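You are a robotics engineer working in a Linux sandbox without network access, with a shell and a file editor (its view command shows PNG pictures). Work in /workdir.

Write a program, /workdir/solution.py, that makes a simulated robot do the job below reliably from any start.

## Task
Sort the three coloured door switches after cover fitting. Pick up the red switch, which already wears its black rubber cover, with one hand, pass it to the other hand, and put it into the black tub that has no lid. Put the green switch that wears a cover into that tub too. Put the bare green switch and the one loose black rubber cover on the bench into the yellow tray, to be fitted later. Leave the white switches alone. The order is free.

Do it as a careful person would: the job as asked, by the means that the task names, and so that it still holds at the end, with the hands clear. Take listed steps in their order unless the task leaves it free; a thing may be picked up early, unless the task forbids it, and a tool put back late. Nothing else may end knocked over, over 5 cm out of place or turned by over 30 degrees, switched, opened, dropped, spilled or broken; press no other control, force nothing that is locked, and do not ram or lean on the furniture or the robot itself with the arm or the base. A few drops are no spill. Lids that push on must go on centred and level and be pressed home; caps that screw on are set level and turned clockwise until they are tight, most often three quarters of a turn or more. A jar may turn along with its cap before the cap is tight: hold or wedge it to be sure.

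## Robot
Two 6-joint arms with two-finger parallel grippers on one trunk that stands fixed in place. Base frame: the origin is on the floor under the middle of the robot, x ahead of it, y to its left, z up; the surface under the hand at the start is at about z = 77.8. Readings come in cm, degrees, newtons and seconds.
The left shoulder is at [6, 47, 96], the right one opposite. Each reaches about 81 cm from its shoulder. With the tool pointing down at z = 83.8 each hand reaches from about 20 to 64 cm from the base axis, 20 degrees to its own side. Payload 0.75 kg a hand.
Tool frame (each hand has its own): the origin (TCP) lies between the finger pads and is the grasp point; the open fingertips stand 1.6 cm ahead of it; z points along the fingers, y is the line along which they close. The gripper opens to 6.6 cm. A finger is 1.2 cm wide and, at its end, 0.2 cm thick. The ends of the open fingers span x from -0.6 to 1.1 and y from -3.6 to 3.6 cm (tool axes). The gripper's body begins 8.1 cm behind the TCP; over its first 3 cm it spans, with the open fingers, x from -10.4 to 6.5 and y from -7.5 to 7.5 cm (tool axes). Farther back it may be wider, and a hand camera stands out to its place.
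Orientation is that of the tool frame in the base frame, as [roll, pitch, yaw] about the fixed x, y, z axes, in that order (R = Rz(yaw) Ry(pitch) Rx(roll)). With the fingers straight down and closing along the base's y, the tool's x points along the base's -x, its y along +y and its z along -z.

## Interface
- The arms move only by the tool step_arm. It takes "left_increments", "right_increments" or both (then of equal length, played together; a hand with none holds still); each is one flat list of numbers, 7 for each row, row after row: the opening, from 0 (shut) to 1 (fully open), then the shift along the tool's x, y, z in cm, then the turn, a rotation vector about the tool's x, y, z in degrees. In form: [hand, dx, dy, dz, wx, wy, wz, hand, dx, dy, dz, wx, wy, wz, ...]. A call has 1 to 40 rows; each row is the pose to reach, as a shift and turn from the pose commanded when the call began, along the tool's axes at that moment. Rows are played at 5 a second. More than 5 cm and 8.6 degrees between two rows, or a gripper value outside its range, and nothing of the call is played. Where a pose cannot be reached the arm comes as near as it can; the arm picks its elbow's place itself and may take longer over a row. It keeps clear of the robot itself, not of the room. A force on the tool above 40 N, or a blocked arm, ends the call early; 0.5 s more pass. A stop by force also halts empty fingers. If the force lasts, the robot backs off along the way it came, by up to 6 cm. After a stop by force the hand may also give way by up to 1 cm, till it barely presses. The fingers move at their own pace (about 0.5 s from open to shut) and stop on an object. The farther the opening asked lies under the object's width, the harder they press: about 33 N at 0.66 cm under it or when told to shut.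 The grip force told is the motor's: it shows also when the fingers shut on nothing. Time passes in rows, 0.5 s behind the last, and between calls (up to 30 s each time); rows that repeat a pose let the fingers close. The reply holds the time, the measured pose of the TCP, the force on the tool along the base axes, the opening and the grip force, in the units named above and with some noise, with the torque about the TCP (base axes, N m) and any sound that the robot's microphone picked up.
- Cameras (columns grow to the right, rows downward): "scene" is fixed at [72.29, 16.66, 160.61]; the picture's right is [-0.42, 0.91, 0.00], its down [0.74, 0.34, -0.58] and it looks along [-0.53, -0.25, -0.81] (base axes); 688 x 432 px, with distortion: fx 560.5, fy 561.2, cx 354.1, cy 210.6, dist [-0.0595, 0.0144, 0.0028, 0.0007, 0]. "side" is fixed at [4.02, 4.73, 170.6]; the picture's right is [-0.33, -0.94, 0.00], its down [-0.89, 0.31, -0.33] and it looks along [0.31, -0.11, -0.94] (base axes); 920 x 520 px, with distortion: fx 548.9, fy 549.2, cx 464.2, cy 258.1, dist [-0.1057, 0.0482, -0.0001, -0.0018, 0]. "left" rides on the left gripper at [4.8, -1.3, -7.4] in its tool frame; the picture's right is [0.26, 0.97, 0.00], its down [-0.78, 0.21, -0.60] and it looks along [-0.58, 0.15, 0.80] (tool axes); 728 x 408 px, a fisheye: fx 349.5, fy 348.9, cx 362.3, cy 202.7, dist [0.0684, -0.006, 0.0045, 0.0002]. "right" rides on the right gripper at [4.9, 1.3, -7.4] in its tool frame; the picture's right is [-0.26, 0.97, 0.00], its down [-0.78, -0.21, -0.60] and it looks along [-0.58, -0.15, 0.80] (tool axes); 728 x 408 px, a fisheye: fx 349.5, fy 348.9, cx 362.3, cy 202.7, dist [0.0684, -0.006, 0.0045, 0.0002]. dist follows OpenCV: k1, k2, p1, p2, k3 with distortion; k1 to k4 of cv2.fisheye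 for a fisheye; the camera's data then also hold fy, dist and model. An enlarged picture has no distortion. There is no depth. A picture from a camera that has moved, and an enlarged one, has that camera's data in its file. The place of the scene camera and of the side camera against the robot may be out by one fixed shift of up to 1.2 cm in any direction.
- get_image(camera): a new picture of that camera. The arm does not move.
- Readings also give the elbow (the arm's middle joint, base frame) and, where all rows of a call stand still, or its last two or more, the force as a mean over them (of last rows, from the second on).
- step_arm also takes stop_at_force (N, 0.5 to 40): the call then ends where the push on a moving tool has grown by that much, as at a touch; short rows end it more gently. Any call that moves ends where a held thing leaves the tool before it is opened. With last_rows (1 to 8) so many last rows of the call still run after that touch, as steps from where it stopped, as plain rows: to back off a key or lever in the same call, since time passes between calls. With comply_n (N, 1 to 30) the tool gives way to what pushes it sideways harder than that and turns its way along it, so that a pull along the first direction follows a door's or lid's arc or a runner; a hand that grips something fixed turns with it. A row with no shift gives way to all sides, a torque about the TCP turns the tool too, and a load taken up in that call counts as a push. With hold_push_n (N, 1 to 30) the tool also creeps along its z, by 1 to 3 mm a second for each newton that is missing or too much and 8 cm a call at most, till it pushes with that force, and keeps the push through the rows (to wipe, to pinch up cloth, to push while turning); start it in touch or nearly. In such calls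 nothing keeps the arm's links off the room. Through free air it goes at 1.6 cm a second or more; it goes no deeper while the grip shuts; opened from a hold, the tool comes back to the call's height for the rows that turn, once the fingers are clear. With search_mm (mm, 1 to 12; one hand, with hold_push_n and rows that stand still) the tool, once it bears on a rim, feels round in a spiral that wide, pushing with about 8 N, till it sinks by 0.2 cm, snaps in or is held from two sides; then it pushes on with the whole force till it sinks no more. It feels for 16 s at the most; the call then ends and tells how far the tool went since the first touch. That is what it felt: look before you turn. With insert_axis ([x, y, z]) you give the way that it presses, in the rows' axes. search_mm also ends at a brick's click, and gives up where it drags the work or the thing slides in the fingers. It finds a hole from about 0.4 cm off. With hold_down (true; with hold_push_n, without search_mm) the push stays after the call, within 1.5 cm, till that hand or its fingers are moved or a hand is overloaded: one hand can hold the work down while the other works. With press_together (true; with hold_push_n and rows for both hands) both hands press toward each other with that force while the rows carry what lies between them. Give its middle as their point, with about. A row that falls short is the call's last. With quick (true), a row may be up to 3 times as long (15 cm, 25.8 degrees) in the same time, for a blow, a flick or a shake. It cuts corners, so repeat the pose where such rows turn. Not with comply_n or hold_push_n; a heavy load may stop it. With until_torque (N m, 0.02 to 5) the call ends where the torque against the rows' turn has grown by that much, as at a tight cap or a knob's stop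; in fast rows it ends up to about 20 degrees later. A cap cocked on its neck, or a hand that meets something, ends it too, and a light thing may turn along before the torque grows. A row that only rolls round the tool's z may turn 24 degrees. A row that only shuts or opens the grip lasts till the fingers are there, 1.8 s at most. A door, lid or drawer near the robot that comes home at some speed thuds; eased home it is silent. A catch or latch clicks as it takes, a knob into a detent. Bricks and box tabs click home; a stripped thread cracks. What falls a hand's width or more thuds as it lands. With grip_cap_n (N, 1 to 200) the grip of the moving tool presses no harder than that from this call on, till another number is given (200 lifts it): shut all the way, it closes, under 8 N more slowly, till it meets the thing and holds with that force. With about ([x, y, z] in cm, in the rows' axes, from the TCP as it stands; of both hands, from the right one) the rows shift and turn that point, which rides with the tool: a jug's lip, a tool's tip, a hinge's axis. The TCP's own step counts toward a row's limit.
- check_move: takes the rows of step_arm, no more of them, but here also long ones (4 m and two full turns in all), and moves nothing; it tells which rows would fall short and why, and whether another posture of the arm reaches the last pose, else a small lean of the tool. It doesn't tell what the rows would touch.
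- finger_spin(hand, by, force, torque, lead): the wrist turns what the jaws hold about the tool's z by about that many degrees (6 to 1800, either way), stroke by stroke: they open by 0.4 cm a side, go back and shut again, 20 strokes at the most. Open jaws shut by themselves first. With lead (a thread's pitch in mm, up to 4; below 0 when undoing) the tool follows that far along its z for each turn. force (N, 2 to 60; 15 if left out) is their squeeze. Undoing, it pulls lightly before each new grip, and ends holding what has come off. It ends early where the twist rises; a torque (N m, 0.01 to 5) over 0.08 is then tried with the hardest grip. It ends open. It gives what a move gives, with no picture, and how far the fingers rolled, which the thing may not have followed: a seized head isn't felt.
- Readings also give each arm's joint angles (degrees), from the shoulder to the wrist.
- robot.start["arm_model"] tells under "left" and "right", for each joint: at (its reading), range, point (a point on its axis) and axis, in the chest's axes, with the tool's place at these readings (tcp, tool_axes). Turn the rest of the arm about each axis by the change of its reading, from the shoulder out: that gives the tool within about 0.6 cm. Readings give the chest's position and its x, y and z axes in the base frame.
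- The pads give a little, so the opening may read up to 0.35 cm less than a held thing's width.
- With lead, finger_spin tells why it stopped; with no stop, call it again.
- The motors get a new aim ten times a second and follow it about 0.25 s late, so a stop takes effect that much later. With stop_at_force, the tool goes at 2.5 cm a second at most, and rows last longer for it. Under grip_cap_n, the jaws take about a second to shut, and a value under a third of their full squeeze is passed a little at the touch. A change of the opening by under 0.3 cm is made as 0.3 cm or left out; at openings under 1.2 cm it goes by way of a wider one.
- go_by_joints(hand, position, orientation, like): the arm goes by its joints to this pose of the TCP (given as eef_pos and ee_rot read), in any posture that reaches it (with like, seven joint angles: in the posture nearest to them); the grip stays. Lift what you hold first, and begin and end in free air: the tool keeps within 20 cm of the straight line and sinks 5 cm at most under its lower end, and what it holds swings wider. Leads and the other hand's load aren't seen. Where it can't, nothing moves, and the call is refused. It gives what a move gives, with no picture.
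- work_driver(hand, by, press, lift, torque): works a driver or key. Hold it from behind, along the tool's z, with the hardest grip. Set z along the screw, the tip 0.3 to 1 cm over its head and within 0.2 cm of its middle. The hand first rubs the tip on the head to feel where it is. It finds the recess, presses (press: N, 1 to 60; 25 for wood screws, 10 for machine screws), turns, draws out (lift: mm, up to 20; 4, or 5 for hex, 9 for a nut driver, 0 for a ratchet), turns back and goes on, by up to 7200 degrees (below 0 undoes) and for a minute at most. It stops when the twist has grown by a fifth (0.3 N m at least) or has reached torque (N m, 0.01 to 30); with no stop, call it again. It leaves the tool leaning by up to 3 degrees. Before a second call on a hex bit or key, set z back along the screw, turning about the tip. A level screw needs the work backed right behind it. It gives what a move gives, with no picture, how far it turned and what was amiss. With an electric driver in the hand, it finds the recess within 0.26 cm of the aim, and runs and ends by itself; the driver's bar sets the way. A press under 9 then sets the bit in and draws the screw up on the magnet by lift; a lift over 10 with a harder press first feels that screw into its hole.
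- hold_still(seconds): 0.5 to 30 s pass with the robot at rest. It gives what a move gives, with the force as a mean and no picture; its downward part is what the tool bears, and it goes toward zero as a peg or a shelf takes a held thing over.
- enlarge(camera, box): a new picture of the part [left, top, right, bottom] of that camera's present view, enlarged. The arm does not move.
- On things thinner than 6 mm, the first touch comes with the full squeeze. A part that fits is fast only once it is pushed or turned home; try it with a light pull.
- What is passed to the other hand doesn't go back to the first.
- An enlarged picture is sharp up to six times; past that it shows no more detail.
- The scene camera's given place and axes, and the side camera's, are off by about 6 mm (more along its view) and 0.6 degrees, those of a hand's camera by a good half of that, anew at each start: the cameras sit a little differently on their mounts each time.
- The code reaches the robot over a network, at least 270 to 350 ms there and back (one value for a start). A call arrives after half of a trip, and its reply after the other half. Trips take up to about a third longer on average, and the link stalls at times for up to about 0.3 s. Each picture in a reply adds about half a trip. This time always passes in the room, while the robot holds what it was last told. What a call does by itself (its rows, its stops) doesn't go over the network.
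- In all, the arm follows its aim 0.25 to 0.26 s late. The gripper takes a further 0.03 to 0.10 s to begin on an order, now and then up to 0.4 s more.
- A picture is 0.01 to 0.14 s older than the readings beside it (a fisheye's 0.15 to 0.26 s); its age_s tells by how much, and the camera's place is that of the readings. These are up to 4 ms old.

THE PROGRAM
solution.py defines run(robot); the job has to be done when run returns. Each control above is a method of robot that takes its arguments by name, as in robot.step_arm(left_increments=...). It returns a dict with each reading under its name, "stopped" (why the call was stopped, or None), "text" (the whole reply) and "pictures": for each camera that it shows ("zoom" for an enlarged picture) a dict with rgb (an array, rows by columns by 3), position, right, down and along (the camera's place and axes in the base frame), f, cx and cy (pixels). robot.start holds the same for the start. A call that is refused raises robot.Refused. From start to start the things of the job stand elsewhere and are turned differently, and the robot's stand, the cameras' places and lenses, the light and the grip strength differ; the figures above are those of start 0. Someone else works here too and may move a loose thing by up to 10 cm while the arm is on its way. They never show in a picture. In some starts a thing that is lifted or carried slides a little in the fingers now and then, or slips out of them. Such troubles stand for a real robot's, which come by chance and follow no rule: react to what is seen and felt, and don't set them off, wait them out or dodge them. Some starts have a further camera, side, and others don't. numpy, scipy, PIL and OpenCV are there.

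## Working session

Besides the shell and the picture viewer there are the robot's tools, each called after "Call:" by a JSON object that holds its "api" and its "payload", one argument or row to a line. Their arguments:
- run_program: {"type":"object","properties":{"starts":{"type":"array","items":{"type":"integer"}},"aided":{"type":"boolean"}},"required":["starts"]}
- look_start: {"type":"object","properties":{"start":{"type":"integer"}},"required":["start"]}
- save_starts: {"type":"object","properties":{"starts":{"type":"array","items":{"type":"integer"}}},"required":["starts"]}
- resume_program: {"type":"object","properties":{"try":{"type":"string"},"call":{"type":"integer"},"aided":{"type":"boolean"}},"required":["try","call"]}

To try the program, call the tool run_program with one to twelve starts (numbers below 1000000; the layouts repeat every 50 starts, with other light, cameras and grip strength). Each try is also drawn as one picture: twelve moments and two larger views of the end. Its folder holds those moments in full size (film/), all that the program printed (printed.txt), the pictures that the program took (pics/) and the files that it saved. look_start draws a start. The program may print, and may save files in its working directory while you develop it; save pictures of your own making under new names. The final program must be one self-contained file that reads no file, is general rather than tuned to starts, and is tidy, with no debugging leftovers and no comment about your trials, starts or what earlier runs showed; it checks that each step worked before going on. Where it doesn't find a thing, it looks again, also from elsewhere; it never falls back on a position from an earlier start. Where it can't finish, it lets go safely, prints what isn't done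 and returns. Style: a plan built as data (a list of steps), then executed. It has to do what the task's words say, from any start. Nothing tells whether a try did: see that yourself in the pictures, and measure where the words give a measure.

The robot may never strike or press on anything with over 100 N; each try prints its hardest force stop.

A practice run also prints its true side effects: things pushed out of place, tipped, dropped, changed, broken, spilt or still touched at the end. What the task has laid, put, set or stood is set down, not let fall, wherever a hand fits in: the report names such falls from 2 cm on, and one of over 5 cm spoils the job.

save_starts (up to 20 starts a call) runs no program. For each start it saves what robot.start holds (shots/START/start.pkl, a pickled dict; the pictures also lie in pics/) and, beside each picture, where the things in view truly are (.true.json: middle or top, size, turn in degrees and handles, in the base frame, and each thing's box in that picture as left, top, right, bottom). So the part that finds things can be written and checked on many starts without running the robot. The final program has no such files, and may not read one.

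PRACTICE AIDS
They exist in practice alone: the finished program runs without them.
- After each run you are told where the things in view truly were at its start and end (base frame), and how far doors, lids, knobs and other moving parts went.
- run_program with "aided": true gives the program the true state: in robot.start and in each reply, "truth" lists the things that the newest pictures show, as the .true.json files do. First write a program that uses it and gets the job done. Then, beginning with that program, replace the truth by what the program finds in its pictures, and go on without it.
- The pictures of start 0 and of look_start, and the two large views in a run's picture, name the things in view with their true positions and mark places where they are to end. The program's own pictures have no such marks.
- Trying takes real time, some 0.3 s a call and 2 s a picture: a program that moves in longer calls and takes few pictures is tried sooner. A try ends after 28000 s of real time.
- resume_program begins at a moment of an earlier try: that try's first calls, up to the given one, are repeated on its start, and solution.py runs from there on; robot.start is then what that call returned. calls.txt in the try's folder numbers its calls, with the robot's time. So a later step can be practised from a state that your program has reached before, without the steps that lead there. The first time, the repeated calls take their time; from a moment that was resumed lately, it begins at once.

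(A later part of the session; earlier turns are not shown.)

Call:
{"api": "run_program", "payload": {
  "starts": [5,6,7,8,9,10,11,12]
}}

```text
start 5: the program ran to its end; ended at 352 s after 185 calls; force stops 0; side effects: none; picture: runs/008_start5/film.png
truly, at the start (base frame, cm): red master switch middle [41.1, -18.4, 78.9], turned -90.0 degrees; upper black tub middle [50.5, 0.9, 81.1], turned -90.0 degrees; green master switch middle [50.1, -16.4, 78.9], turned -90.0 degrees; green master switch middle [36.2, 10.6, 78.6], turned -90.0 degrees; yellow rework tray middle [44.5, 28.6, 80.0], turned -148.0 degrees; rubber cover middle [35.0, 0.6, 78.6], turned -90.0 degrees; switch plunger middle [34.3, 12.0, 78.7], slid to 0.0 (shut 0.0, open 0.8); cover's boot middle [35.0, 2.0, 79.6], slid to 0.0 (shut 0.0, open 0.4); cover's boot middle [38.4, -17.0, 78.9], slid to 0.0 (shut 0.0, open 0.4); rubber cover middle [39.4, -18.4, 78.9], turned -90.0 degrees; cover's boot middle [47.4, -15.0, 78.9], slid to 0.0 (shut 0.0, open 0.4); rubber cover middle [48.4, -16.4, 78.9], turned -90.0 degrees; switch plunger middle [69.2, 1.9, 78.9], slid to 0.0 (shut 0.0, open 0.8); bare door switch middle [70.3, 4.0, 78.8], turned 7.0 degrees; rubber cover middle [69.8, 38.9, 79.2], turned -140.0 degrees
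truly, at the end (base frame, cm): red master switch middle [53.4, 5.2, 80.4], turned -46.0 degrees; upper black tub middle [50.3, 0.7, 81.1], turned -89.0 degrees; green master switch middle [48.9, 2.4, 79.3], turned 21.0 degrees; green master switch middle [41.5, 27.6, 79.0], turned -157.0 degrees; yellow rework tray middle [44.6, 28.4, 80.0], turned -148.0 degrees; rubber cover middle [47.4, 29.7, 79.0], turned -96.0 degrees; switch plunger middle [42.0, 29.9, 79.1], slid to 0.0 (shut 0.0, open 0.8); cover's boot middle [47.5, 31.1, 80.0], slid to 0.0 (shut 0.0, open 0.4); bare door switch middle [60.4, -36.8, 79.8], turned -52.0 degrees; bare door switch middle [62.5, -35.1, 78.8], turned 169.0 degrees; bare door switch middle [63.7, -31.7, 78.8], turned 75.0 degrees; bare door switch middle [64.9, -28.7, 80.8], turned 90.0 degrees; bare door switch middle [64.2, -33.1, 80.2], turned -103.0 degrees; bare door switch middle [63.3, -27.1, 78.8], turned 70.0 degrees; bare door switch middle [64.8, -40.1, 80.5], turned -63.0 degrees
truly, parts that move: switch plunger slides from 0 (shut) to 8 (open) mm: 0 at the start, 0 to 0.1 on the way, 0 at the end; cover's boot slides from 0 (shut) to 4 (open) mm: 0 at the start, 0 to 0.2 on the way, 0 at the end
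346.6 All four parts are sorted.

start 6: the program ran to its end; ended at 1255 s after 594 calls; force stops 0; side effects: none; picture: runs/008_start6/film.png
truly, at the start (base frame, cm): red master switch middle [36.1, -18.4, 78.9], turned -90.0 degrees; upper black tub middle [45.5, 0.9, 81.1], turned -90.0 degrees; green master switch middle [45.1, -16.4, 78.9], turned -90.0 degrees; green master switch middle [31.2, 10.6, 78.6], turned -90.0 degrees; yellow rework tray middle [36.5, 25.6, 80.0], turned -9.0 degrees; rubber cover middle [30.0, 0.6, 78.6], turned -90.0 degrees; cover's boot middle [33.4, -17.0, 78.9], slid to 0.0 (shut 0.0, open 0.4); rubber cover middle [34.4, -18.4, 78.9], turned -90.0 degrees; cover's boot middle [42.4, -15.0, 78.9], slid to 0.0 (shut 0.0, open 0.4); switch plunger middle [29.3, 12.0, 78.7], slid to 0.0 (shut 0.0, open 0.8); rubber cover middle [43.4, -16.4, 78.9], turned -90.0 degrees; cover's boot middle [30.0, 2.0, 79.6], slid to 0.0 (shut 0.0, open 0.4); bare door switch middle [58.3, -27.1, 78.8], turned 70.0 degrees; bare door switch middle [59.9, -28.7, 80.8], turned 90.0 degrees; bare door switch middle [61.2, -24.7, 78.8], turned -75.0 degrees; bare door switch middle [62.0, -26.5, 80.1], turned 102.0 degrees
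truly, at the end (base frame, cm): red master switch middle [45.1, -0.4, 79.1], turned 15.0 degrees; upper black tub middle [44.9, 0.7, 81.1], turned -92.0 degrees; green master switch middle [41.8, 0.9, 79.0], turned -89.0 degrees; green master switch middle [39.8, 25.6, 79.0], turned -35.0 degrees; yellow rework tray middle [36.8, 26.0, 80.0], turned -9.0 degrees; rubber cover middle [39.6, 24.9, 80.5], turned -61.0 degrees; cover's boot middle [39.1, 26.1, 81.6], slid to 0.0 (shut 0.0, open 0.4); switch plunger middle [37.5, 24.8, 79.1], slid to 0.0 (shut 0.0, open 0.8); bare door switch middle [55.4, -36.8, 79.8], turned -52.0 degrees; bare door switch middle [57.5, -35.1, 78.8], turned 169.0 degrees; bare door switch middle [58.7, -31.7, 78.8], turned 75.0 degrees; bare door switch middle [59.9, -28.7, 80.8], turned 90.0 degrees; bare door switch middle [59.2, -33.1, 80.2], turned -103.0 degrees; bare door switch middle [58.3, -27.1, 78.8], turned 70.0 degrees; bare door switch middle [59.8, -40.1, 80.5], turned -63.0 degrees; bare door switch middle [62.1, -37.8, 83.2], turned 157.0 degrees
truly, parts that move: cover's boot slides from 0 (shut) to 4 (open) mm: 0 at the start, 0 to 0 on the way, 0 at the end; switch plunger slides from 0 (shut) to 8 (open) mm: 0 at the start, 0 to 0.1 on the way, 0 at the end
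304.7 hand_over red switch: the fingers shut to 1.69 cm on a part 1.35 cm wide
340.4 hand_over red switch: the fingers shut to 1.69 cm on a part 1.35 cm wide
374.7 hand_over red switch: the fingers shut to 1.69 cm on a part 1.35 cm wide
470.1 inspect bare green switch: the bare green switch is not seen in the tray
600.3 pick bare green switch: no camera shows the bare green switch
729.0 pick bare green switch: no camera shows the bare green switch
857.9 pick bare green switch: no camera shows the bare green switch
987.2 pick bare green switch: no camera shows the bare green switch
1115.8 pick bare green switch: no camera shows the bare green switch
1244.8 pick bare green switch: no camera shows the bare green switch
1251.3 NOT DONE: pick bare green switch

start 7: the program ran to its end; ended at 385 s after 199 calls; force stops 0; side effects: none; picture: runs/008_start7/film.png
truly, at the start (base frame, cm): red master switch middle [36.1, -18.4, 78.9], turned -90.0 degrees; upper black tub middle [45.5, 0.9, 81.1], turned -90.0 degrees; green master switch middle [45.1, -16.4, 78.9], turned -90.0 degrees; green master switch middle [31.2, 10.6, 78.6], turned -90.0 degrees; yellow rework tray middle [41.3, 31.3, 80.0], turned -66.0 degrees; rubber cover middle [30.0, 0.6, 78.6], turned -90.0 degrees; switch plunger middle [29.3, 12.0, 78.7], slid to 0.0 (shut 0.0, open 0.8); cover's boot middle [33.4, -17.0, 78.9], slid to 0.0 (shut 0.0, open 0.4); rubber cover middle [34.4, -18.4, 78.9], turned -90.0 degrees; cover's boot middle [30.0, 2.0, 79.6], slid to 0.0 (shut 0.0, open 0.4); cover's boot middle [42.4, -15.0, 78.9], slid to 0.0 (shut 0.0, open 0.4); rubber cover middle [43.4, -16.4, 78.9], turned -90.0 degrees; bare door switch middle [58.3, -27.1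, 78.8], turned 70.0 degrees; bare door switch middle [61.2, -24.7, 78.8], turned -75.0 degrees; bare door switch middle [59.9, -28.7, 80.8], turned 90.0 degrees; bare door switch middle [63.1, -23.3, 79.6], turned 132.0 degrees
truly, at the end (base frame, cm): red master switch middle [47.1, 1.7, 79.0], turned -71.0 degrees; upper black tub middle [45.4, 0.9, 81.1], turned -91.0 degrees; green master switch middle [42.1, 0.7, 79.2], turned -90.0 degrees; green master switch middle [43.4, 28.8, 79.0], turned -63.0 degrees; yellow rework tray middle [41.4, 31.1, 80.0], turned -66.0 degrees; rubber cover middle [40.5, 33.8, 79.0], turned -151.0 degrees; cover's boot middle [41.7, 34.5, 80.0], slid to 0.0 (shut 0.0, open 0.4); switch plunger middle [41.1, 29.1, 79.1], slid to 0.0 (shut 0.0, open 0.8); bare door switch middle [55.4, -36.8, 79.8], turned -52.0 degrees; switch plunger middle [56.5, -32.6, 78.9], slid to 0.0 (shut 0.0, open 0.8); bare door switch middle [58.7, -31.7, 78.8], turned 75.0 degrees; bare door switch middle [57.5, -35.1, 78.8], turned 169.0 degrees; bare door switch middle [59.9, -28.7, 80.8], turned 90.0 degrees; bare door switch middle [59.2, -33.1, 80.2], turned -103.0 degrees; bare door switch middle [58.3, -27.1, 78.8], turned 70.0 degrees; bare door switch middle [59.8, -40.1, 80.5], turned -63.0 degrees
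truly, parts that move: switch plunger slides from 0 (shut) to 8 (open) mm: 0 at the start, 0 to 0.1 on the way, 0 at the end; cover's boot slides from 0 (shut) to 4 (open) mm: 0 at the start, 0 to 0 on the way, 0 at the end
379.7 All four parts are sorted.

start 8: the program ran to its end; ended at 351 s after 186 calls; force stops 0; side effects: none; picture: runs/008_start8/film.png
truly, at the start (base frame, cm): red master switch middle [36.1, -13.4, 78.9], turned -90.0 degrees; upper black tub middle [45.5, 5.9, 81.1], turned -90.0 degrees; green master switch middle [45.1, -11.4, 78.9], turned -90.0 degrees; green master switch middle [31.2, 15.6, 78.6], turned -90.0 degrees; yellow rework tray middle [40.2, 29.9, 80.0], turned -24.0 degrees; rubber cover middle [30.0, 5.6, 78.6], turned -90.0 degrees; cover's boot middle [33.4, -12.0, 78.9], slid to 0.0 (shut 0.0, open 0.4); rubber cover middle [34.4, -13.4, 78.9], turned -90.0 degrees; cover's boot middle [42.4, -10.0, 78.9], slid to 0.0 (shut 0.0, open 0.4); rubber cover middle [43.4, -11.4, 78.9], turned -90.0 degrees; cover's boot middle [30.0, 7.0, 79.6], slid to 0.0 (shut 0.0, open 0.4); switch plunger middle [29.3, 17.0, 78.7], slid to 0.0 (shut 0.0, open 0.8); bare door switch middle [58.3, -22.1, 78.8], turned 70.0 degrees; bare door switch middle [59.9, -23.7, 80.8], turned 90.0 degrees; bare door switch middle [61.2, -19.7, 78.8], turned -75.0 degrees; switch plunger middle [56.5, -27.6, 78.9], slid to 0.0 (shut 0.0, open 0.8)
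truly, at the end (base frame, cm): red master switch middle [44.7, 7.9, 80.0], turned -37.0 degrees; upper black tub middle [44.6, 5.2, 81.1], turned -86.0 degrees; green master switch middle [42.3, 6.1, 79.2], turned -59.0 degrees; green master switch middle [43.4, 28.5, 79.0], turned -57.0 degrees; yellow rework tray middle [40.4, 30.2, 80.0], turned -24.0 degrees; rubber cover middle [37.3, 31.2, 79.0], turned -117.0 degrees; cover's boot middle [38.0, 32.5, 80.0], slid to 0.0 (shut 0.0, open 0.4); switch plunger middle [41.0, 28.6, 79.1], slid to 0.0 (shut 0.0, open 0.8); bare door switch middle [55.4, -31.8, 79.8], turned -52.0 degrees; cover's boot middle [45.0, 10.7, 78.7], slid to -0.0 (shut 0.0, open 0.4); bare door switch middle [57.5, -30.1, 78.8], turned 169.0 degrees; bare door switch middle [58.7, -26.7, 78.8], turned 75.0 degrees; rubber cover middle [45.6, 9.1, 79.2], turned -37.0 degrees; bare door switch middle [59.8, -35.1, 80.5], turned -63.0 degrees; cover's boot middle [39.2, 5.9, 79.3], slid to 0.0 (shut 0.0, open 0.4); bare door switch middle [62.2, -33.7, 81.1], turned -64.0 degrees
truly, parts that move: cover's boot slides from 0 (shut) to 4 (open) mm: 0 at the start, 0 to 0 on the way, 0 at the end; switch plunger slides from 0 (shut) to 8 (open) mm: 0 at the start, 0 to 0.1 on the way, 0 at the end
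345.3 All four parts are sorted.

start 9: the program ran to its end; ended at 390 s after 187 calls; force stops 0; side effects: none; picture: runs/008_start9/film.png
truly, at the start (base frame, cm): red master switch middle [36.1, -18.4, 78.9], turned -90.0 degrees; upper black tub middle [45.5, 0.9, 81.1], turned -90.0 degrees; green master switch middle [45.1, -16.4, 78.9], turned -90.0 degrees; green master switch middle [31.2, 10.6, 78.6], turned -90.0 degrees; yellow rework tray middle [43.8, 28.2, 80.2], turned -173.0 degrees; rubber cover middle [30.0, 0.6, 78.6], turned -90.0 degrees; cover's boot middle [33.4, -17.0, 78.9], slid to 0.0 (shut 0.0, open 0.4); rubber cover middle [34.4, -18.4, 78.9], turned -90.0 degrees; cover's boot middle [42.4, -15.0, 78.9], slid to 0.0 (shut 0.0, open 0.4); rubber cover middle [43.4, -16.4, 78.9], turned -90.0 degrees; cover's boot middle [30.0, 2.0, 79.6], slid to 0.0 (shut 0.0, open 0.4); switch plunger middle [29.3, 12.0, 78.7], slid to 0.0 (shut 0.0, open 0.8); bare door switch middle [58.3, -27.1, 78.8], turned 70.0 degrees; bare door switch middle [59.9, -28.7, 80.8], turned 90.0 degrees; switch plunger middle [56.5, -32.6, 78.9], slid to 0.0 (shut 0.0, open 0.8); bare door switch middle [61.2, -24.7, 78.8], turned -75.0 degrees
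truly, at the end (base frame, cm): red master switch middle [45.9, -0.4, 79.1], turned 19.0 degrees; upper black tub middle [45.6, 0.9, 81.1], turned -90.0 degrees; green master switch middle [42.3, 1.5, 79.2], turned -90.0 degrees; green master switch middle [41.4, 26.9, 79.1], turned -157.0 degrees; yellow rework tray middle [44.0, 28.0, 80.2], turned -173.0 degrees; rubber cover middle [47.1, 28.1, 79.1], turned -91.0 degrees; switch plunger middle [41.9, 29.3, 79.2], slid to 0.0 (shut 0.0, open 0.8); cover's boot middle [47.1, 29.5, 80.1], slid to 0.0 (shut 0.0, open 0.4); bare door switch middle [55.4, -36.8, 79.8], turned -52.0 degrees; switch plunger middle [56.5, -32.6, 78.9], slid to 0.0 (shut 0.0, open 0.8); bare door switch middle [57.5, -35.1, 78.8], turned 169.0 degrees; bare door switch middle [58.7, -31.7, 78.8], turned 75.0 degrees; bare door switch middle [59.2, -33.1, 80.2], turned -103.0 degrees; bare door switch middle [59.9, -28.7, 80.8], turned 90.0 degrees; bare door switch middle [59.8, -40.1, 80.5], turned -63.0 degrees; bare door switch middle [58.3, -27.1, 78.8], turned 70.0 degrees
truly, parts that move: cover's boot slides from 0 (shut) to 4 (open) mm: 0 at the start, 0 to 0.1 on the way, 0 at the end; switch plunger slides from 0 (shut) to 8 (open) mm: 0 at the start, 0 to 0.1 on the way, 0 at the end
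384.4 All four parts are sorted.

start 10: the program ran to its end; ended at 411 s after 200 calls; force stops 0; side effects: none; picture: runs/008_start10/film.png
truly, at the start (base frame, cm): red master switch middle [36.1, -13.4, 78.9], turned -90.0 degrees; upper black tub middle [45.5, 5.9, 81.1], turned -90.0 degrees; green master switch middle [45.1, -11.4, 78.9], turned -90.0 degrees; green master switch middle [31.2, 15.6, 78.6], turned -90.0 degrees; yellow rework tray middle [40.0, 30.4, 80.0], turned 39.0 degrees; rubber cover middle [30.0, 5.6, 78.6], turned -90.0 degrees; cover's boot middle [33.4, -12.0, 78.9], slid to 0.0 (shut 0.0, open 0.4); rubber cover middle [34.4, -13.4, 78.9], turned -90.0 degrees; cover's boot middle [30.0, 7.0, 79.6], slid to 0.0 (shut 0.0, open 0.4); switch plunger middle [29.3, 17.0, 78.7], slid to 0.0 (shut 0.0, open 0.8); cover's boot middle [42.4, -10.0, 78.9], slid to 0.0 (shut 0.0, open 0.4); rubber cover middle [43.4, -11.4, 78.9], turned -90.0 degrees
truly, at the end (base frame, cm): red master switch middle [47.7, 7.1, 78.9], turned -85.0 degrees; upper black tub middle [45.3, 6.0, 81.1], turned -91.0 degrees; green master switch middle [42.8, 7.8, 79.2], turned -2.0 degrees; green master switch middle [38.5, 28.5, 79.0], turned -90.0 degrees; yellow rework tray middle [39.8, 30.3, 80.0], turned 39.0 degrees; rubber cover middle [41.8, 33.3, 79.0], turned 5.0 degrees; switch plunger middle [36.5, 29.8, 79.1], slid to 0.0 (shut 0.0, open 0.8); cover's boot middle [40.5, 33.2, 80.0], slid to 0.0 (shut 0.0, open 0.4); bare door switch middle [55.4, -31.8, 79.8], turned -52.0 degrees; switch plunger middle [56.5, -27.6, 78.9], slid to 0.0 (shut 0.0, open 0.8); bare door switch middle [57.5, -30.1, 78.8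], turned 169.0 degrees; bare door switch middle [58.7, -26.7, 78.8], turned 75.0 degrees; bare door switch middle [59.8, -35.1, 80.5], turned -63.0 degrees; bare door switch middle [62.2, -33.7, 81.1], turned -64.0 degrees; bare door switch middle [62.1, -32.8, 83.2], turned 157.0 degrees; bare door switch middle [59.2, -28.1, 80.2], turned -103.0 degrees
truly, parts that move: cover's boot slides from 0 (shut) to 4 (open) mm: 0 at the start, 0 to 0 on the way, 0 at the end; switch plunger slides from 0 (shut) to 8 (open) mm: 0 at the start, 0 to 0.1 on the way, 0 at the end
404.8 All four parts are sorted.

start 11: the program ran to its end; ended at 408 s after 194 calls; force stops 0; side effects: none; picture: runs/008_start11/film.png
truly, at the start (base frame, cm): red master switch middle [36.1, -18.4, 78.9], turned -90.0 degrees; upper black tub middle [45.5, 0.9, 81.1], turned -90.0 degrees; green master switch middle [45.1, -16.4, 78.9], turned -90.0 degrees; green master switch middle [31.2, 10.6, 78.6], turned -90.0 degrees; yellow rework tray middle [41.3, 27.4, 80.0], turned 23.0 degrees; rubber cover middle [30.0, 0.6, 78.6], turned -90.0 degrees; cover's boot middle [33.4, -17.0, 78.9], slid to 0.0 (shut 0.0, open 0.4); rubber cover middle [34.4, -18.4, 78.9], turned -90.0 degrees; cover's boot middle [42.4, -15.0, 78.9], slid to 0.0 (shut 0.0, open 0.4); switch plunger middle [29.3, 12.0, 78.7], slid to 0.0 (shut 0.0, open 0.8); rubber cover middle [43.4, -16.4, 78.9], turned -90.0 degrees; cover's boot middle [30.0, 2.0, 79.6], slid to 0.0 (shut 0.0, open 0.4); bare door switch middle [58.3, -27.1, 78.8], turned 70.0 degrees; switch plunger middle [56.5, -32.6, 78.9], slid to 0.0 (shut 0.0, open 0.8); bare door switch middle [59.9, -28.7,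 80.8], turned 90.0 degrees; switch plunger middle [53.5, -36.3, 78.6], slid to 0.01 (shut 0.0, open 0.8)
truly, at the end (base frame, cm): red master switch middle [47.7, 2.8, 79.0], turned -74.0 degrees; upper black tub middle [45.0, 0.8, 81.1], turned -92.0 degrees; green master switch middle [41.7, 1.2, 79.2], turned -92.0 degrees; green master switch middle [39.7, 26.8, 79.0], turned -119.0 degrees; yellow rework tray middle [41.2, 28.4, 80.0], turned 24.0 degrees; rubber cover middle [44.7, 29.9, 79.0], turned -86.0 degrees; switch plunger middle [38.6, 28.9, 79.1], slid to 0.0 (shut 0.0, open 0.8); cover's boot middle [44.6, 31.3, 80.0], slid to 0.0 (shut 0.0, open 0.4); bare door switch middle [55.4, -36.8, 79.8], turned -52.0 degrees; bare door switch middle [57.5, -35.1, 78.8], turned 169.0 degrees; bare door switch middle [58.7, -31.7, 78.8], turned 75.0 degrees; bare door switch middle [59.9, -28.7, 80.8], turned 90.0 degrees; bare door switch middle [59.2, -33.1, 80.2], turned -103.0 degrees; bare door switch middle [58.3, -27.1, 78.8], turned 70.0 degrees; bare door switch middle [59.8, -40.1, 80.5], turned -63.0 degrees; bare door switch middle [62.1, -37.8, 83.2], turned 157.0 degrees
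truly, parts that move: cover's boot slides from 0 (shut) to 4 (open) mm: 0 at the start, 0 to 0 on the way, 0 at the end; switch plunger slides from 0 (shut) to 8 (open) mm: 0 at the start, 0 to 0.1 on the way, 0 at the end
400.3 All four parts are sorted.

start 12: the program ran to its end; ended at 403 s after 195 calls; force stops 0; side effects: none; picture: runs/008_start12/film.png
truly, at the start (base frame, cm): red master switch middle [36.1, -18.4, 78.9], turned -90.0 degrees; upper black tub middle [45.5, 0.9, 81.1], turned -90.0 degrees; green master switch middle [45.1, -16.4, 78.9], turned -90.0 degrees; green master switch middle [31.2, 10.6, 78.6], turned -90.0 degrees; yellow rework tray middle [35.4, 29.8, 80.0], turned -75.0 degrees; rubber cover middle [30.0, 0.6, 78.6], turned -90.0 degrees; cover's boot middle [33.4, -17.0, 78.9], slid to 0.0 (shut 0.0, open 0.4); rubber cover middle [34.4, -18.4, 78.9], turned -90.0 degrees; cover's boot middle [30.0, 2.0, 79.6], slid to 0.0 (shut 0.0, open 0.4); switch plunger middle [29.3, 12.0, 78.7], slid to 0.0 (shut 0.0, open 0.8); rubber cover middle [43.4, -16.4, 78.9], turned -90.0 degrees
truly, at the end (base frame, cm): red master switch middle [47.9, 3.8, 79.0], turned -68.0 degrees; upper black tub middle [45.2, 1.1, 81.1], turned -92.0 degrees; green master switch middle [42.3, 1.6, 79.2], turned -94.0 degrees; green master switch middle [36.3, 27.6, 79.0], turned -77.0 degrees; yellow rework tray middle [34.7, 31.3, 80.0], turned -75.0 degrees; rubber cover middle [35.1, 35.2, 79.0], turned -83.0 degrees; cover's boot middle [35.0, 36.5, 80.0], slid to 0.0 (shut 0.0, open 0.4); switch plunger middle [34.1, 28.5, 79.1], slid to 0.0 (shut 0.0, open 0.8); bare door switch middle [55.4, -36.9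, 79.8], turned -52.0 degrees; switch plunger middle [56.5, -32.6, 78.9], slid to 0.0 (shut 0.0, open 0.8); bare door switch middle [57.5, -35.2, 78.8], turned 169.0 degrees; bare door switch middle [58.7, -31.8, 78.8], turned 75.0 degrees; switch plunger middle [58.5, -37.4, 78.9], slid to 0.0 (shut 0.0, open 0.8); bare door switch middle [59.2, -33.1, 80.2], turned -103.0 degrees; bare door switch middle [59.9, -28.8, 80.8], turned 90.0 degrees; bare door switch middle [59.8, -40.1, 80.5], turned -63.0 degrees
truly, parts that move: cover's boot slides from 0 (shut) to 4 (open) mm: 0 at the start, 0 to 0 on the way, 0 at the end; switch plunger slides from 0 (shut) to 8 (open) mm: 0 at the start, 0 to 0.1 on the way, 0 at the end
397.6 All four parts are sorted.
```

```bash
cd /workdir && awk 'NR<=135' runs/008_start6/trace.txt | cut -c1-190
```

```text
[   0.0] cameras ['scene', 'right', 'left', 'side']
[   0.0] ===== prepare
[   7.8]    left opening 2.5 -> 2.63 force 0.0 F [4.6, -1.2, -0.8] [-1.9, -3.0, -1.3]
[   7.8]    calib left 0.81 [-0.21 -0.04 -0.44]
[  16.4]    right opening 2.5 -> 2.6 force 0.0 F [4.1, -0.8, 0.2] [9.7, 6.8, 3.6]
[  16.4]    calib right 0.93 [-0.1   0.   -0.45]
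[  16.4] ===== pick bare green switch tray
[  16.4]    #1 measure_container tub sc 0.98 seen 1.00 at [45.43  1.28 80.97] x [ 1.   -0.01  0.  ] y [ 0.01  1.   -0.  ]
[  16.4]    #2 measure_container tray sc 0.96 seen 1.00 at [36.54 25.9  80.  ] x [-0.99  0.16 -0.  ] y [-0.16 -0.99  0.  ]
[  16.4]    #3 measure_lying bare green switch sc 0.82 seen 1.00 at [30.7  11.17 78.76] x [-0.03  1.   -0.06] y [-1.   -0.02  0.04]
[  16.4]    #4 measure_lying covered green switch sc 0.24 seen 1.00 at [30.43 11.32 78.98] x [ 0.04  1.   -0.03] y [-1.    0.04 -0.02]
[  26.4]    #5 measure_lying bare green switch sc 0.85 seen 1.00 at [30.14 10.49 78.72] x [-0.05  1.    0.  ] y [-0.99 -0.05  0.12]
[  26.4]    #6 measure_lying covered green switch sc 0.19 seen 1.00 at [29.76 10.5  78.99] x [-0.03  1.    0.05] y [-1.   -0.03 -0.02]
[  26.4]    #7 refine tub sc 0.99 seen 0.44 at [45.21  1.21 80.93] moved [-0.23 -0.07 -0.05] rot [-2.  0.  3.]
[  26.4]    #8 refine tray sc 0.84 seen 0.68 at [35.31 25.57 79.74] moved [-1.22 -0.33 -0.26] rot [-0.  1.  2.]
[  32.1]    left opening 4.3 -> 4.29 force 0.0 F [-4.3, 7.3, 1.8] [5.3, 2.9, 0.9]
[  33.9]    grasp left body axis [1. 0. 0.] along [ 0.  0. -1.] q [52.02 33.24 95.09  6.96 55.95 50.71]
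[  36.0]    left at [31.96 11.43 85.31] err [ 0.   -0.05 -0.06] rot 0.1 F [2.3, -2.5, 4.9]
[  36.0]    #9 measure_again bare green switch sc 0.80 seen 1.00 at [30.39 10.45 78.76] moved [ 0.26 -0.04  0.05] rot [-1.  0.  0.]
[  38.9]    left at [31.93 11.65 82.  ] err [0.13 0.17 0.08] rot 0.3 F [1.8, -3.6, 5.2]
[  38.9]    #10 measure_again bare green switch sc 0.82 seen 1.00 at [30.53 10.54 78.8 ] moved [0.14 0.09 0.04] rot [1. 0. 0.]
[  42.2]    left ease [31.49 11.32 79.65] err [-0.13 -0.19  0.16] rot 0.3 touch False F [4.9, -3.0, 12.1]
[  42.2]    #11 measure_again bare green switch sc 0.80 seen 0.98 at [30.64 10.61 78.83] moved [0.11 0.07 0.03] rot [-0. -0.  0.]
[  45.8]    left ease [31.51 11.35 79.64] err [-0.21 -0.23  0.12] rot 0.5 touch True F [4.7, -7.2, 9.1]
[  49.7]    left opening 0.0 -> 2.26 force 16.4 F [4.1, -6.5, 6.2] [2.8, 2.7, 0.7]
[  52.5]    #12 measure_again bare green switch sc 0.76 seen 0.73 at [30.81 10.48 87.38] moved [-0.06  0.03  0.09] rot [-1.  1. -0.]
[  52.5] ===== put bare green switch tray
[  58.6]    #13 measure_again bare green switch sc 0.83 seen 0.73 at [39.4  24.79 87.83] moved [-0.01  0.01 -0.01] rot [ 0. -0. -0.]
[  58.6]    #14 rate tray sc 0.86 seen 0.29 at [36.54 25.9  80.  ] moved [0. 0. 0.] rot [0. 0. 0.]
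[  58.6]    #15 measure_container tray sc 0.83 seen 0.31 at [36.72 25.97 80.05] x [-0.98  0.19  0.  ] y [-0.19 -0.98 -0.  ]
[  58.6]    #16 measure_container tray sc 0.77 seen 0.65 at [36.35 25.74 80.05] x [-0.99  0.14  0.  ] y [-0.14 -0.99 -0.  ]
[  58.6]    #17 refine tray sc 0.79 seen 0.39 at [36.18 25.06 80.29] moved [-0.16 -0.68  0.24] rot [-1.  0.  1.]
[  58.6]    set_down [38.8  25.72 80.12] z [ 0.  0. -1.] q [ 32.96  23.91 110.33   0.06  45.77  92.87]
[  66.3]    left ease [38.95 25.94 80.7 ] err [ 0.15  0.22 -0.02] rot 0.4 touch False F [1.2, -1.3, 6.1]
[  67.9]    left ease [38.62 25.45 80.19] err [-0.18 -0.27  0.07] rot 0.4 touch False F [2.9, -1.3, 6.0]
[  70.9]    left ease [38.9  25.69 79.92] err [ 0.1  -0.03  0.4 ] rot 0.7 touch True F [-2.6, -0.2, 7.5]
[  72.3]    left ease [38.79 25.84 80.03] err [-0.11  0.15 -0.19] rot 0.6 touch False F [-1.1, -1.8, -8.8]
[  74.0]    left opening 3.7 -> 3.67 force 0.2 F [-1.8, 0.4, -9.2] [2.2, 2.0, -0.9]
[  74.0] ===== inspect bare green switch tray
[  82.1]    #18 measure_container tray sc 0.95 seen 1.00 at [36.56 25.99 80.01] x [ 0.99 -0.16  0.  ] y [ 0.16  0.99 -0.  ]
[  82.1]    #19 refine tray sc 0.95 seen 1.00 at [36.53 25.97 79.93] moved [-0.03 -0.02 -0.08] rot [-0.  0. -0.]
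[  82.1] ===== pick loose cover tray
[  82.1]    #20 rate tub sc 0.98 seen 1.00 at [45.43  1.28 80.97] moved [0. 0. 0.] rot [0. 0. 0.]
[  82.1]    #21 rate tray sc 0.95 seen 1.00 at [36.56 25.99 80.01] moved [0. 0. 0.] rot [0. 0. 0.]
[  82.1]    #22 measure_lying loose cover sc 0.96 seen 1.00 at [30.01  1.2  78.88] x [0.02 1.   0.03] y [-0.03 -0.03  1.  ]
[  96.2]    #23 measure_lying loose cover sc 0.98 seen 1.00 at [29.55  0.5  78.86] x [-0.03  1.   -0.02] y [0.03 0.02 1.  ]
[  96.2]    #24 refine tub sc 0.94 seen 0.07 at [46.51  0.8  81.09] moved [1.13 0.08 0.04] rot [-0. -0.  2.]
[  96.2]    #25 refine tray sc 0.67 seen 0.43 at [35.47 25.69 79.78] moved [-1.04  0.26 -0.3 ] rot [-2.  1.  0.]
[ 100.1]    left opening 4.1 -> 4.08 force 0.0 F [3.2, -9.0, -3.6] [1.6, 0.4, 0.0]
[ 101.8]    grasp left middle axis [0. 0. 1.] along [-0.21 -0.98  0.  ] q [ 59.87  37.97  86.71  10.91  45.04 144.71]
[ 103.8]    left at [29.57  2.41 85.57] err [-0.12 -0.04  0.24] rot 0.4 F [0.8, 0.5, 5.6]
[ 103.8]    #26 measure_again loose cover sc 0.80 seen 1.00 at [29.91  0.59 79.04] moved [0.35 0.09 0.18] rot [1. 1. 0.]
[ 108.2]    left at [29.88  1.91 81.95] err [-0.14  0.22 -0.17] rot 0.7 F [7.3, -11.9, -4.6]
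[ 108.2]    #27 measure_again loose cover sc 0.81 seen 1.00 at [30.05  0.62 79.04] moved [0.15 0.03 0.  ] rot [ 1.  0. -0.]
[ 111.2]    left ease [29.96  0.91 79.93] err [-0.11 -0.28  0.24] rot 0.6 touch False F [-7.9, 14.3, 4.0]
[ 111.2]    #28 measure_again loose cover sc 0.94 seen 1.00 at [30.08  0.67 79.02] moved [ 0.02  0.05 -0.02] rot [ 0.  0. -0.]
[ 113.5]    left ease [30.25  1.23 79.76] err [ 0.16 -0.01  0.09] rot 0.6 touch False F [-4.9, 7.5, 3.4]
[ 117.2]    left opening 0.0 -> 2.18 force 15.5 F [-8.4, 12.8, 4.2] [0.6, 0.8, -0.5]
[ 120.1]    #29 measure_again loose cover sc 0.89 seen 0.63 at [30.03  0.91 87.7 ] moved [-0.02 -0.    0.38] rot [-2.  0.  0.]
[ 120.1] ===== put loose cover tray
[ 127.0]    #30 measure_again loose cover sc 0.86 seen 0.62 at [39.51 25.11 87.92] moved [-0.02  0.03 -0.03] rot [-0.  1. -0.]
[ 127.0]    #31 rate tray sc 0.95 seen 0.41 at [36.56 25.99 80.01] moved [0. 0. 0.] rot [0. 0. 0.]
[ 127.0]    #32 refine tray sc 0.78 seen 0.48 at [36.4  25.38 80.26] moved [-0.23 -0.08  0.11] rot [-0.  0.  3.]
[ 127.0]    set_down [39.06 25.41 79.95] z [ 0.15 -0.15 -0.98] q [ 31.76  19.91 119.28   5.65  29.2  147.06]
[ 135.1]    left ease [39.39 25.34 81.19] err [ 0.33 -0.07  0.64] rot 0.8 touch True F [-1.2, 0.4, 5.1]
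[ 136.6]    left ease [39.29 25.55 81.46] err [-0.1   0.21 -0.03] rot 0.9 touch False F [-1.1, 0.8, -10.6]
[ 138.2]    left opening 3.5 -> 3.48 force 0.0 F [-0.5, 1.0, -8.7] [0.6, 0.3, 0.3]
[ 138.2] ===== inspect loose cover tray
[ 151.0]    #33 rate tray sc 0.56 seen 1.00 at [36.56 25.99 80.01] moved [0. 0. 0.] rot [0. 0. 0.]
[ 151.0]    #34 measure_container tray sc 0.93 seen 1.00 at [36.85 26.27 80.01] x [-0.99  0.16  0.  ] y [-0.16 -0.99  0.  ]
[ 151.0]    #35 refine tray sc 0.92 seen 1.00 at [36.82 26.24 79.93] moved [-0.03 -0.02 -0.07] rot [-0.  0.  0.]
[ 151.0]    #36 measure_lying loose cover sc 0.76 seen 0.97 at [38.85 24.85 78.94] x [-0.52  0.86 -0.03] y [-0.09 -0.02  1.  ]
[ 151.0] ===== pick covered green switch tub
[ 151.0]    #37 rate tub sc 0.95 seen 1.00 at [45.43  1.28 80.97] moved [0. 0. 0.] rot [0. 0. 0.]
[ 151.0]    #38 rate tray sc 0.91 seen 1.00 at [36.85 26.27 80.01] moved [0. 0. 0.] rot [0. 0. 0.]
[ 151.0]    #39 measure_lying covered green switch sc 0.75 seen 1.00 at [ 44.24 -15.8   78.93] x [-0.    1.    0.02] y [-1. -0. -0.]
[ 151.0]    #40 measure_lying bare green switch sc 0.46 seen 0.98 at [ 46.21 -14.16  79.3 ] x [-0.93  0.2   0.32] y [-0.31  0.11 -0.95]
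[ 167.6]    #41 measure_lying covered green switch sc 0.85 seen 0.99 at [ 43.72 -16.46  79.  ] x [ 0.1   0.99 -0.05] y [-0.99  0.11  0.06]
[ 167.6]    #42 measure_lying bare green switch sc 0.34 seen 0.89 at [ 43.94 -16.52  78.73] x [ 0.1   0.99 -0.04] y [-0.99  0.1   0.02]
[ 167.6]    #43 refine tub sc 0.00 seen 0.00 at [45.43  1.28 80.97] moved [0. 0. 0.] rot [0. 0. 0.]
[ 167.6]    #44 refine tray sc 0.00 seen 0.00 at [36.85 26.27 80.01] moved [0. 0. 0.] rot [0. 0. 0.]
[ 173.6]    right opening 2.6 -> 2.6 force 0.0 F [2.2, -1.6, -1.8] [6.7, 2.9, -5.1]
[ 175.4]    grasp right tab axis [0. 1. 0.] along [ 0.21  0.   -0.98] q [ 33.89  33.85  93.56  11.97  49.69 122.69]
[ 178.9]    right at [ 43.41 -19.49  85.56] err [ 0.19 -0.16 -0.05] rot 0.4 F [-15.2, -8.3, 0.3]
[ 178.9]    #45 measure_again covered green switch sc 0.82 seen 0.98 at [ 44.4  -16.63  79.03] moved [ 0.68 -0.17  0.03] rot [ 3. -3. -0.]
[ 181.8]    right at [ 43.49 -19.07  82.07] err [-0.11 -0.01  0.02] rot 0.4 F [3.5, 1.2, 6.1]
[ 181.8]    #46 measure_again covered green switch sc 0.82 seen 0.98 at [ 44.62 -16.73  78.96] moved [ 0.22 -0.1  -0.08] rot [ 0. -0. -0.]
[ 185.2]    right ease [ 43.74 -18.69  79.63] err [-0.11 -0.06  0.11] rot 0.5 touch False F [-11.6, -7.7, 3.9]
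[ 185.2]    #47 measure_again covered green switch sc 0.83 seen 1.00 at [ 44.74 -16.75  79.02] moved [ 0.11 -0.03  0.06] rot [-1.  2. -0.]
[ 187.3]    right ease [ 44.13 -19.09  79.6 ] err [ 0.16 -0.45 -0.05] rot 0.4 touch False F [-14.8, -9.2, 1.5]
[ 191.0]    right opening 0.0 -> 0.7 force 24.9 F [2.2, -0.9, 0.3] [-11.4, -7.7, 3.0]
[ 193.8]    #48 measure_again covered green switch sc 0.81 seen 0.84 at [ 44.96 -16.64  87.51] moved [0.09 0.14 0.06] rot [ 1. -1. -3.]
[ 193.8] ===== put covered green switch tub
[ 199.1]    #49 measure_again covered green switch sc 0.86 seen 0.81 at [42.19  0.43 88.34] moved [ 0.01  0.12 -0.04] rot [0. 0. 0.]
[ 199.1]    #50 rate tub sc 0.99 seen 0.85 at [45.43  1.28 80.97] moved [0. 0. 0.] rot [0. 0. 0.]
[ 199.1]    #51 refine tub sc 0.92 seen 0.30 at [45.47 -0.07 80.66] moved [-0.46 -0.4  -0.4 ] rot [ 0.  1. -4.]
[ 199.1]    set_down [41.03 -2.37 79.61] z [ 0.15  0.15 -0.98] q [ 52.39  46.12  70.34  -1.92  51.63 143.37]
[ 210.6]    right ease [41.31 -2.55 80.28] err [ 0.28 -0.18  0.07] rot 0.3 touch False F [2.4, 4.0, 5.6]
[ 212.2]    right ease [40.98 -2.23 79.87] err [-0.05  0.14  0.26] rot 0.7 touch False F [2.8, 2.8, 8.1]
[ 215.3]    right ease [41.18 -2.25 79.78] err [0.15 0.12 0.77] rot 0.8 touch True F [-8.7, -10.3, 6.1]
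[ 216.8]    right ease [41.11 -2.35 80.  ] err [-0.07 -0.1  -0.08] rot 0.8 touch False F [-7.0, -8.2, -4.9]
[ 218.4]    right opening 2.0 -> 2.0 force 0.0 F [0.3, -1.0, -0.1] [-3.6, -3.2, -3.9]
[ 218.4] ===== inspect covered green switch tub
[ 230.2]    #52 rate tub sc 0.79 seen 1.00 at [45.43  1.28 80.97] moved [0. 0. 0.] rot [0. 0. 0.]
[ 230.2]    #53 refine tub sc 0.99 seen 1.00 at [45.07  1.08 80.94] moved [-0.37 -0.2  -0.03] rot [-0. -0. -1.]
[ 230.2] ===== pick red switch tub
[ 230.2]    #54 rate tub sc 0.79 seen 1.00 at [45.43  1.28 80.97] moved [0. 0. 0.] rot [0. 0. 0.]
[ 230.2]    #55 rate tray sc 0.91 seen 1.00 at [36.85 26.27 80.01] moved [0. 0. 0.] rot [0. 0. 0.]
[ 230.2]    #56 measure_lying red switch sc 0.79 seen 1.00 at [ 35.28 -17.73  78.94] x [-0.    1.    0.02] y [-1.   -0.   -0.01]
[ 243.4]    #57 measure_lying red switch sc 0.85 seen 0.99 at [ 34.59 -18.57  79.05] x [ 0.11  0.99 -0.07] y [-0.99  0.11  0.06]
[ 243.4]    #58 refine tub sc 0.00 seen 0.00 at [45.93  0.33 81.06] moved [0. 0. 0.] rot [0. 0. 0.]
[ 243.4]    #59 refine tray sc 0.00 seen 0.00 at [37.34 25.31 80.09] moved [0. 0. 0.] rot [0. 0. 0.]
[ 248.6]    right opening 2.6 -> 2.6 force 0.0 F [2.7, -0.2, 1.1] [-8.9, -6.1, -0.9]
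[ 250.7]    grasp right tab axis [0. 1. 0.] along [ 0.21  0.   -0.98] q [ 39.49  22.33 114.69  12.36  40.59 126.95]
[ 254.2]    right at [ 34.21 -21.43  85.64] err [ 0.06 -0.16 -0.1 ] rot 0.3 F [2.3, 2.5, 7.4]
[ 254.2]    #60 measure_again red switch sc 0.85 seen 0.97 at [ 35.4  -18.77  78.96] moved [ 0.81 -0.21 -0.09] rot [ 3. -4. -0.]
[ 257.1]    right at [ 34.8  -21.26  81.92] err [ 0.22 -0.13 -0.11] rot 0.4 F [2.2, 0.2, 6.2]
[ 257.1]    #61 measure_again red switch sc 0.86 seen 0.99 at [ 35.62 -18.76  78.92] moved [ 0.23  0.01 -0.04] rot [1. 2. 0.]
[ 260.5]    right ease [ 34.86 -20.71  79.72] err [-0.   -0.05  0.19] rot 0.4 touch False F [-9.5, -5.5, 4.8]
[ 260.5]    #62 measure_again red switch sc 0.84 seen 1.00 at [ 35.72 -18.76  79.  ] moved [0.1  0.   0.08] rot [-1.  1. -0.]
[ 262.6]    right ease [ 34.91 -20.9   79.69] err [-0.06 -0.26  0.02] rot 0.3 touch False F [-11.7, -8.0, 3.6]
[ 266.5]    right opening 0.0 -> 0.7 force 25.8 F [2.2, -1.2, 0.5] [-11.1, -6.8, 3.0]
[ 269.4]    #63 measure_again red switch sc 0.84 seen 0.87 at [ 35.61 -18.8   87.78] moved [0.03 0.06 0.07] rot [-0. -0. -1.]
[ 269.4] ===== hand_over red switch tub
[ 276.7]    left opening 3.2 -> 3.2 force 0.0 F [1.2, -2.5, 2.4] [-5.4, -10.6, 3.4]
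[ 284.6]    #64 measure_again red switch sc 0.92 seen 0.86 at [29.94  0.32 91.99] moved [-0.28  0.37  0.33] rot [-1. -3.  6.]
[ 284.6]    grasp left body axis [0. 0. 1.] along [-0.97 -0.26  0.  ] q [ 52.14  15.08 112.08  79.52  22.8   -9.57]
[ 289.4]    left at [30.67  6.5  96.95] err [-0.05 -0.03  0.21] rot 0.2 F [6.9, -7.4, -4.7]
[ 289.4]    #65 measure_again red switch sc 0.92 seen 0.88 at [29.98  0.51 91.93] moved [ 0.04  0.19 -0.06] rot [ 0. -0.  0.]
[ 292.3]    left at [31.16  4.   94.37] err [-0.03  0.02 -0.18] rot 0.3 F [-6.7, 10.6, 2.9]
[ 292.3]    #66 measure_again red switch sc 0.92 seen 0.87 at [30.04  0.65 91.87] moved [ 0.05  0.15 -0.06] rot [0. 0. 0.]
[ 295.4]    left ease [31.56  2.17 92.91] err [ 0.   -0.01 -0.05] rot 0.1 touch False F [-6.7, 11.8, 4.0]
[ 295.4]    #67 measure_again red switch sc 0.84 seen 0.83 at [30.    0.73 91.84] moved [-0.04  0.07 -0.03] rot [ 0.  0. -0.]
[ 299.6]    left opening 0.0 -> 1.69 force 15.9 F [-5.1, 11.7, 1.4] [-1.8, -4.6, 2.6]
[ 301.3]    left opening 3.2 -> 3.3 force 0.1 F [-6.5, 6.1, 3.2] [-1.9, -3.8, 2.0]
```

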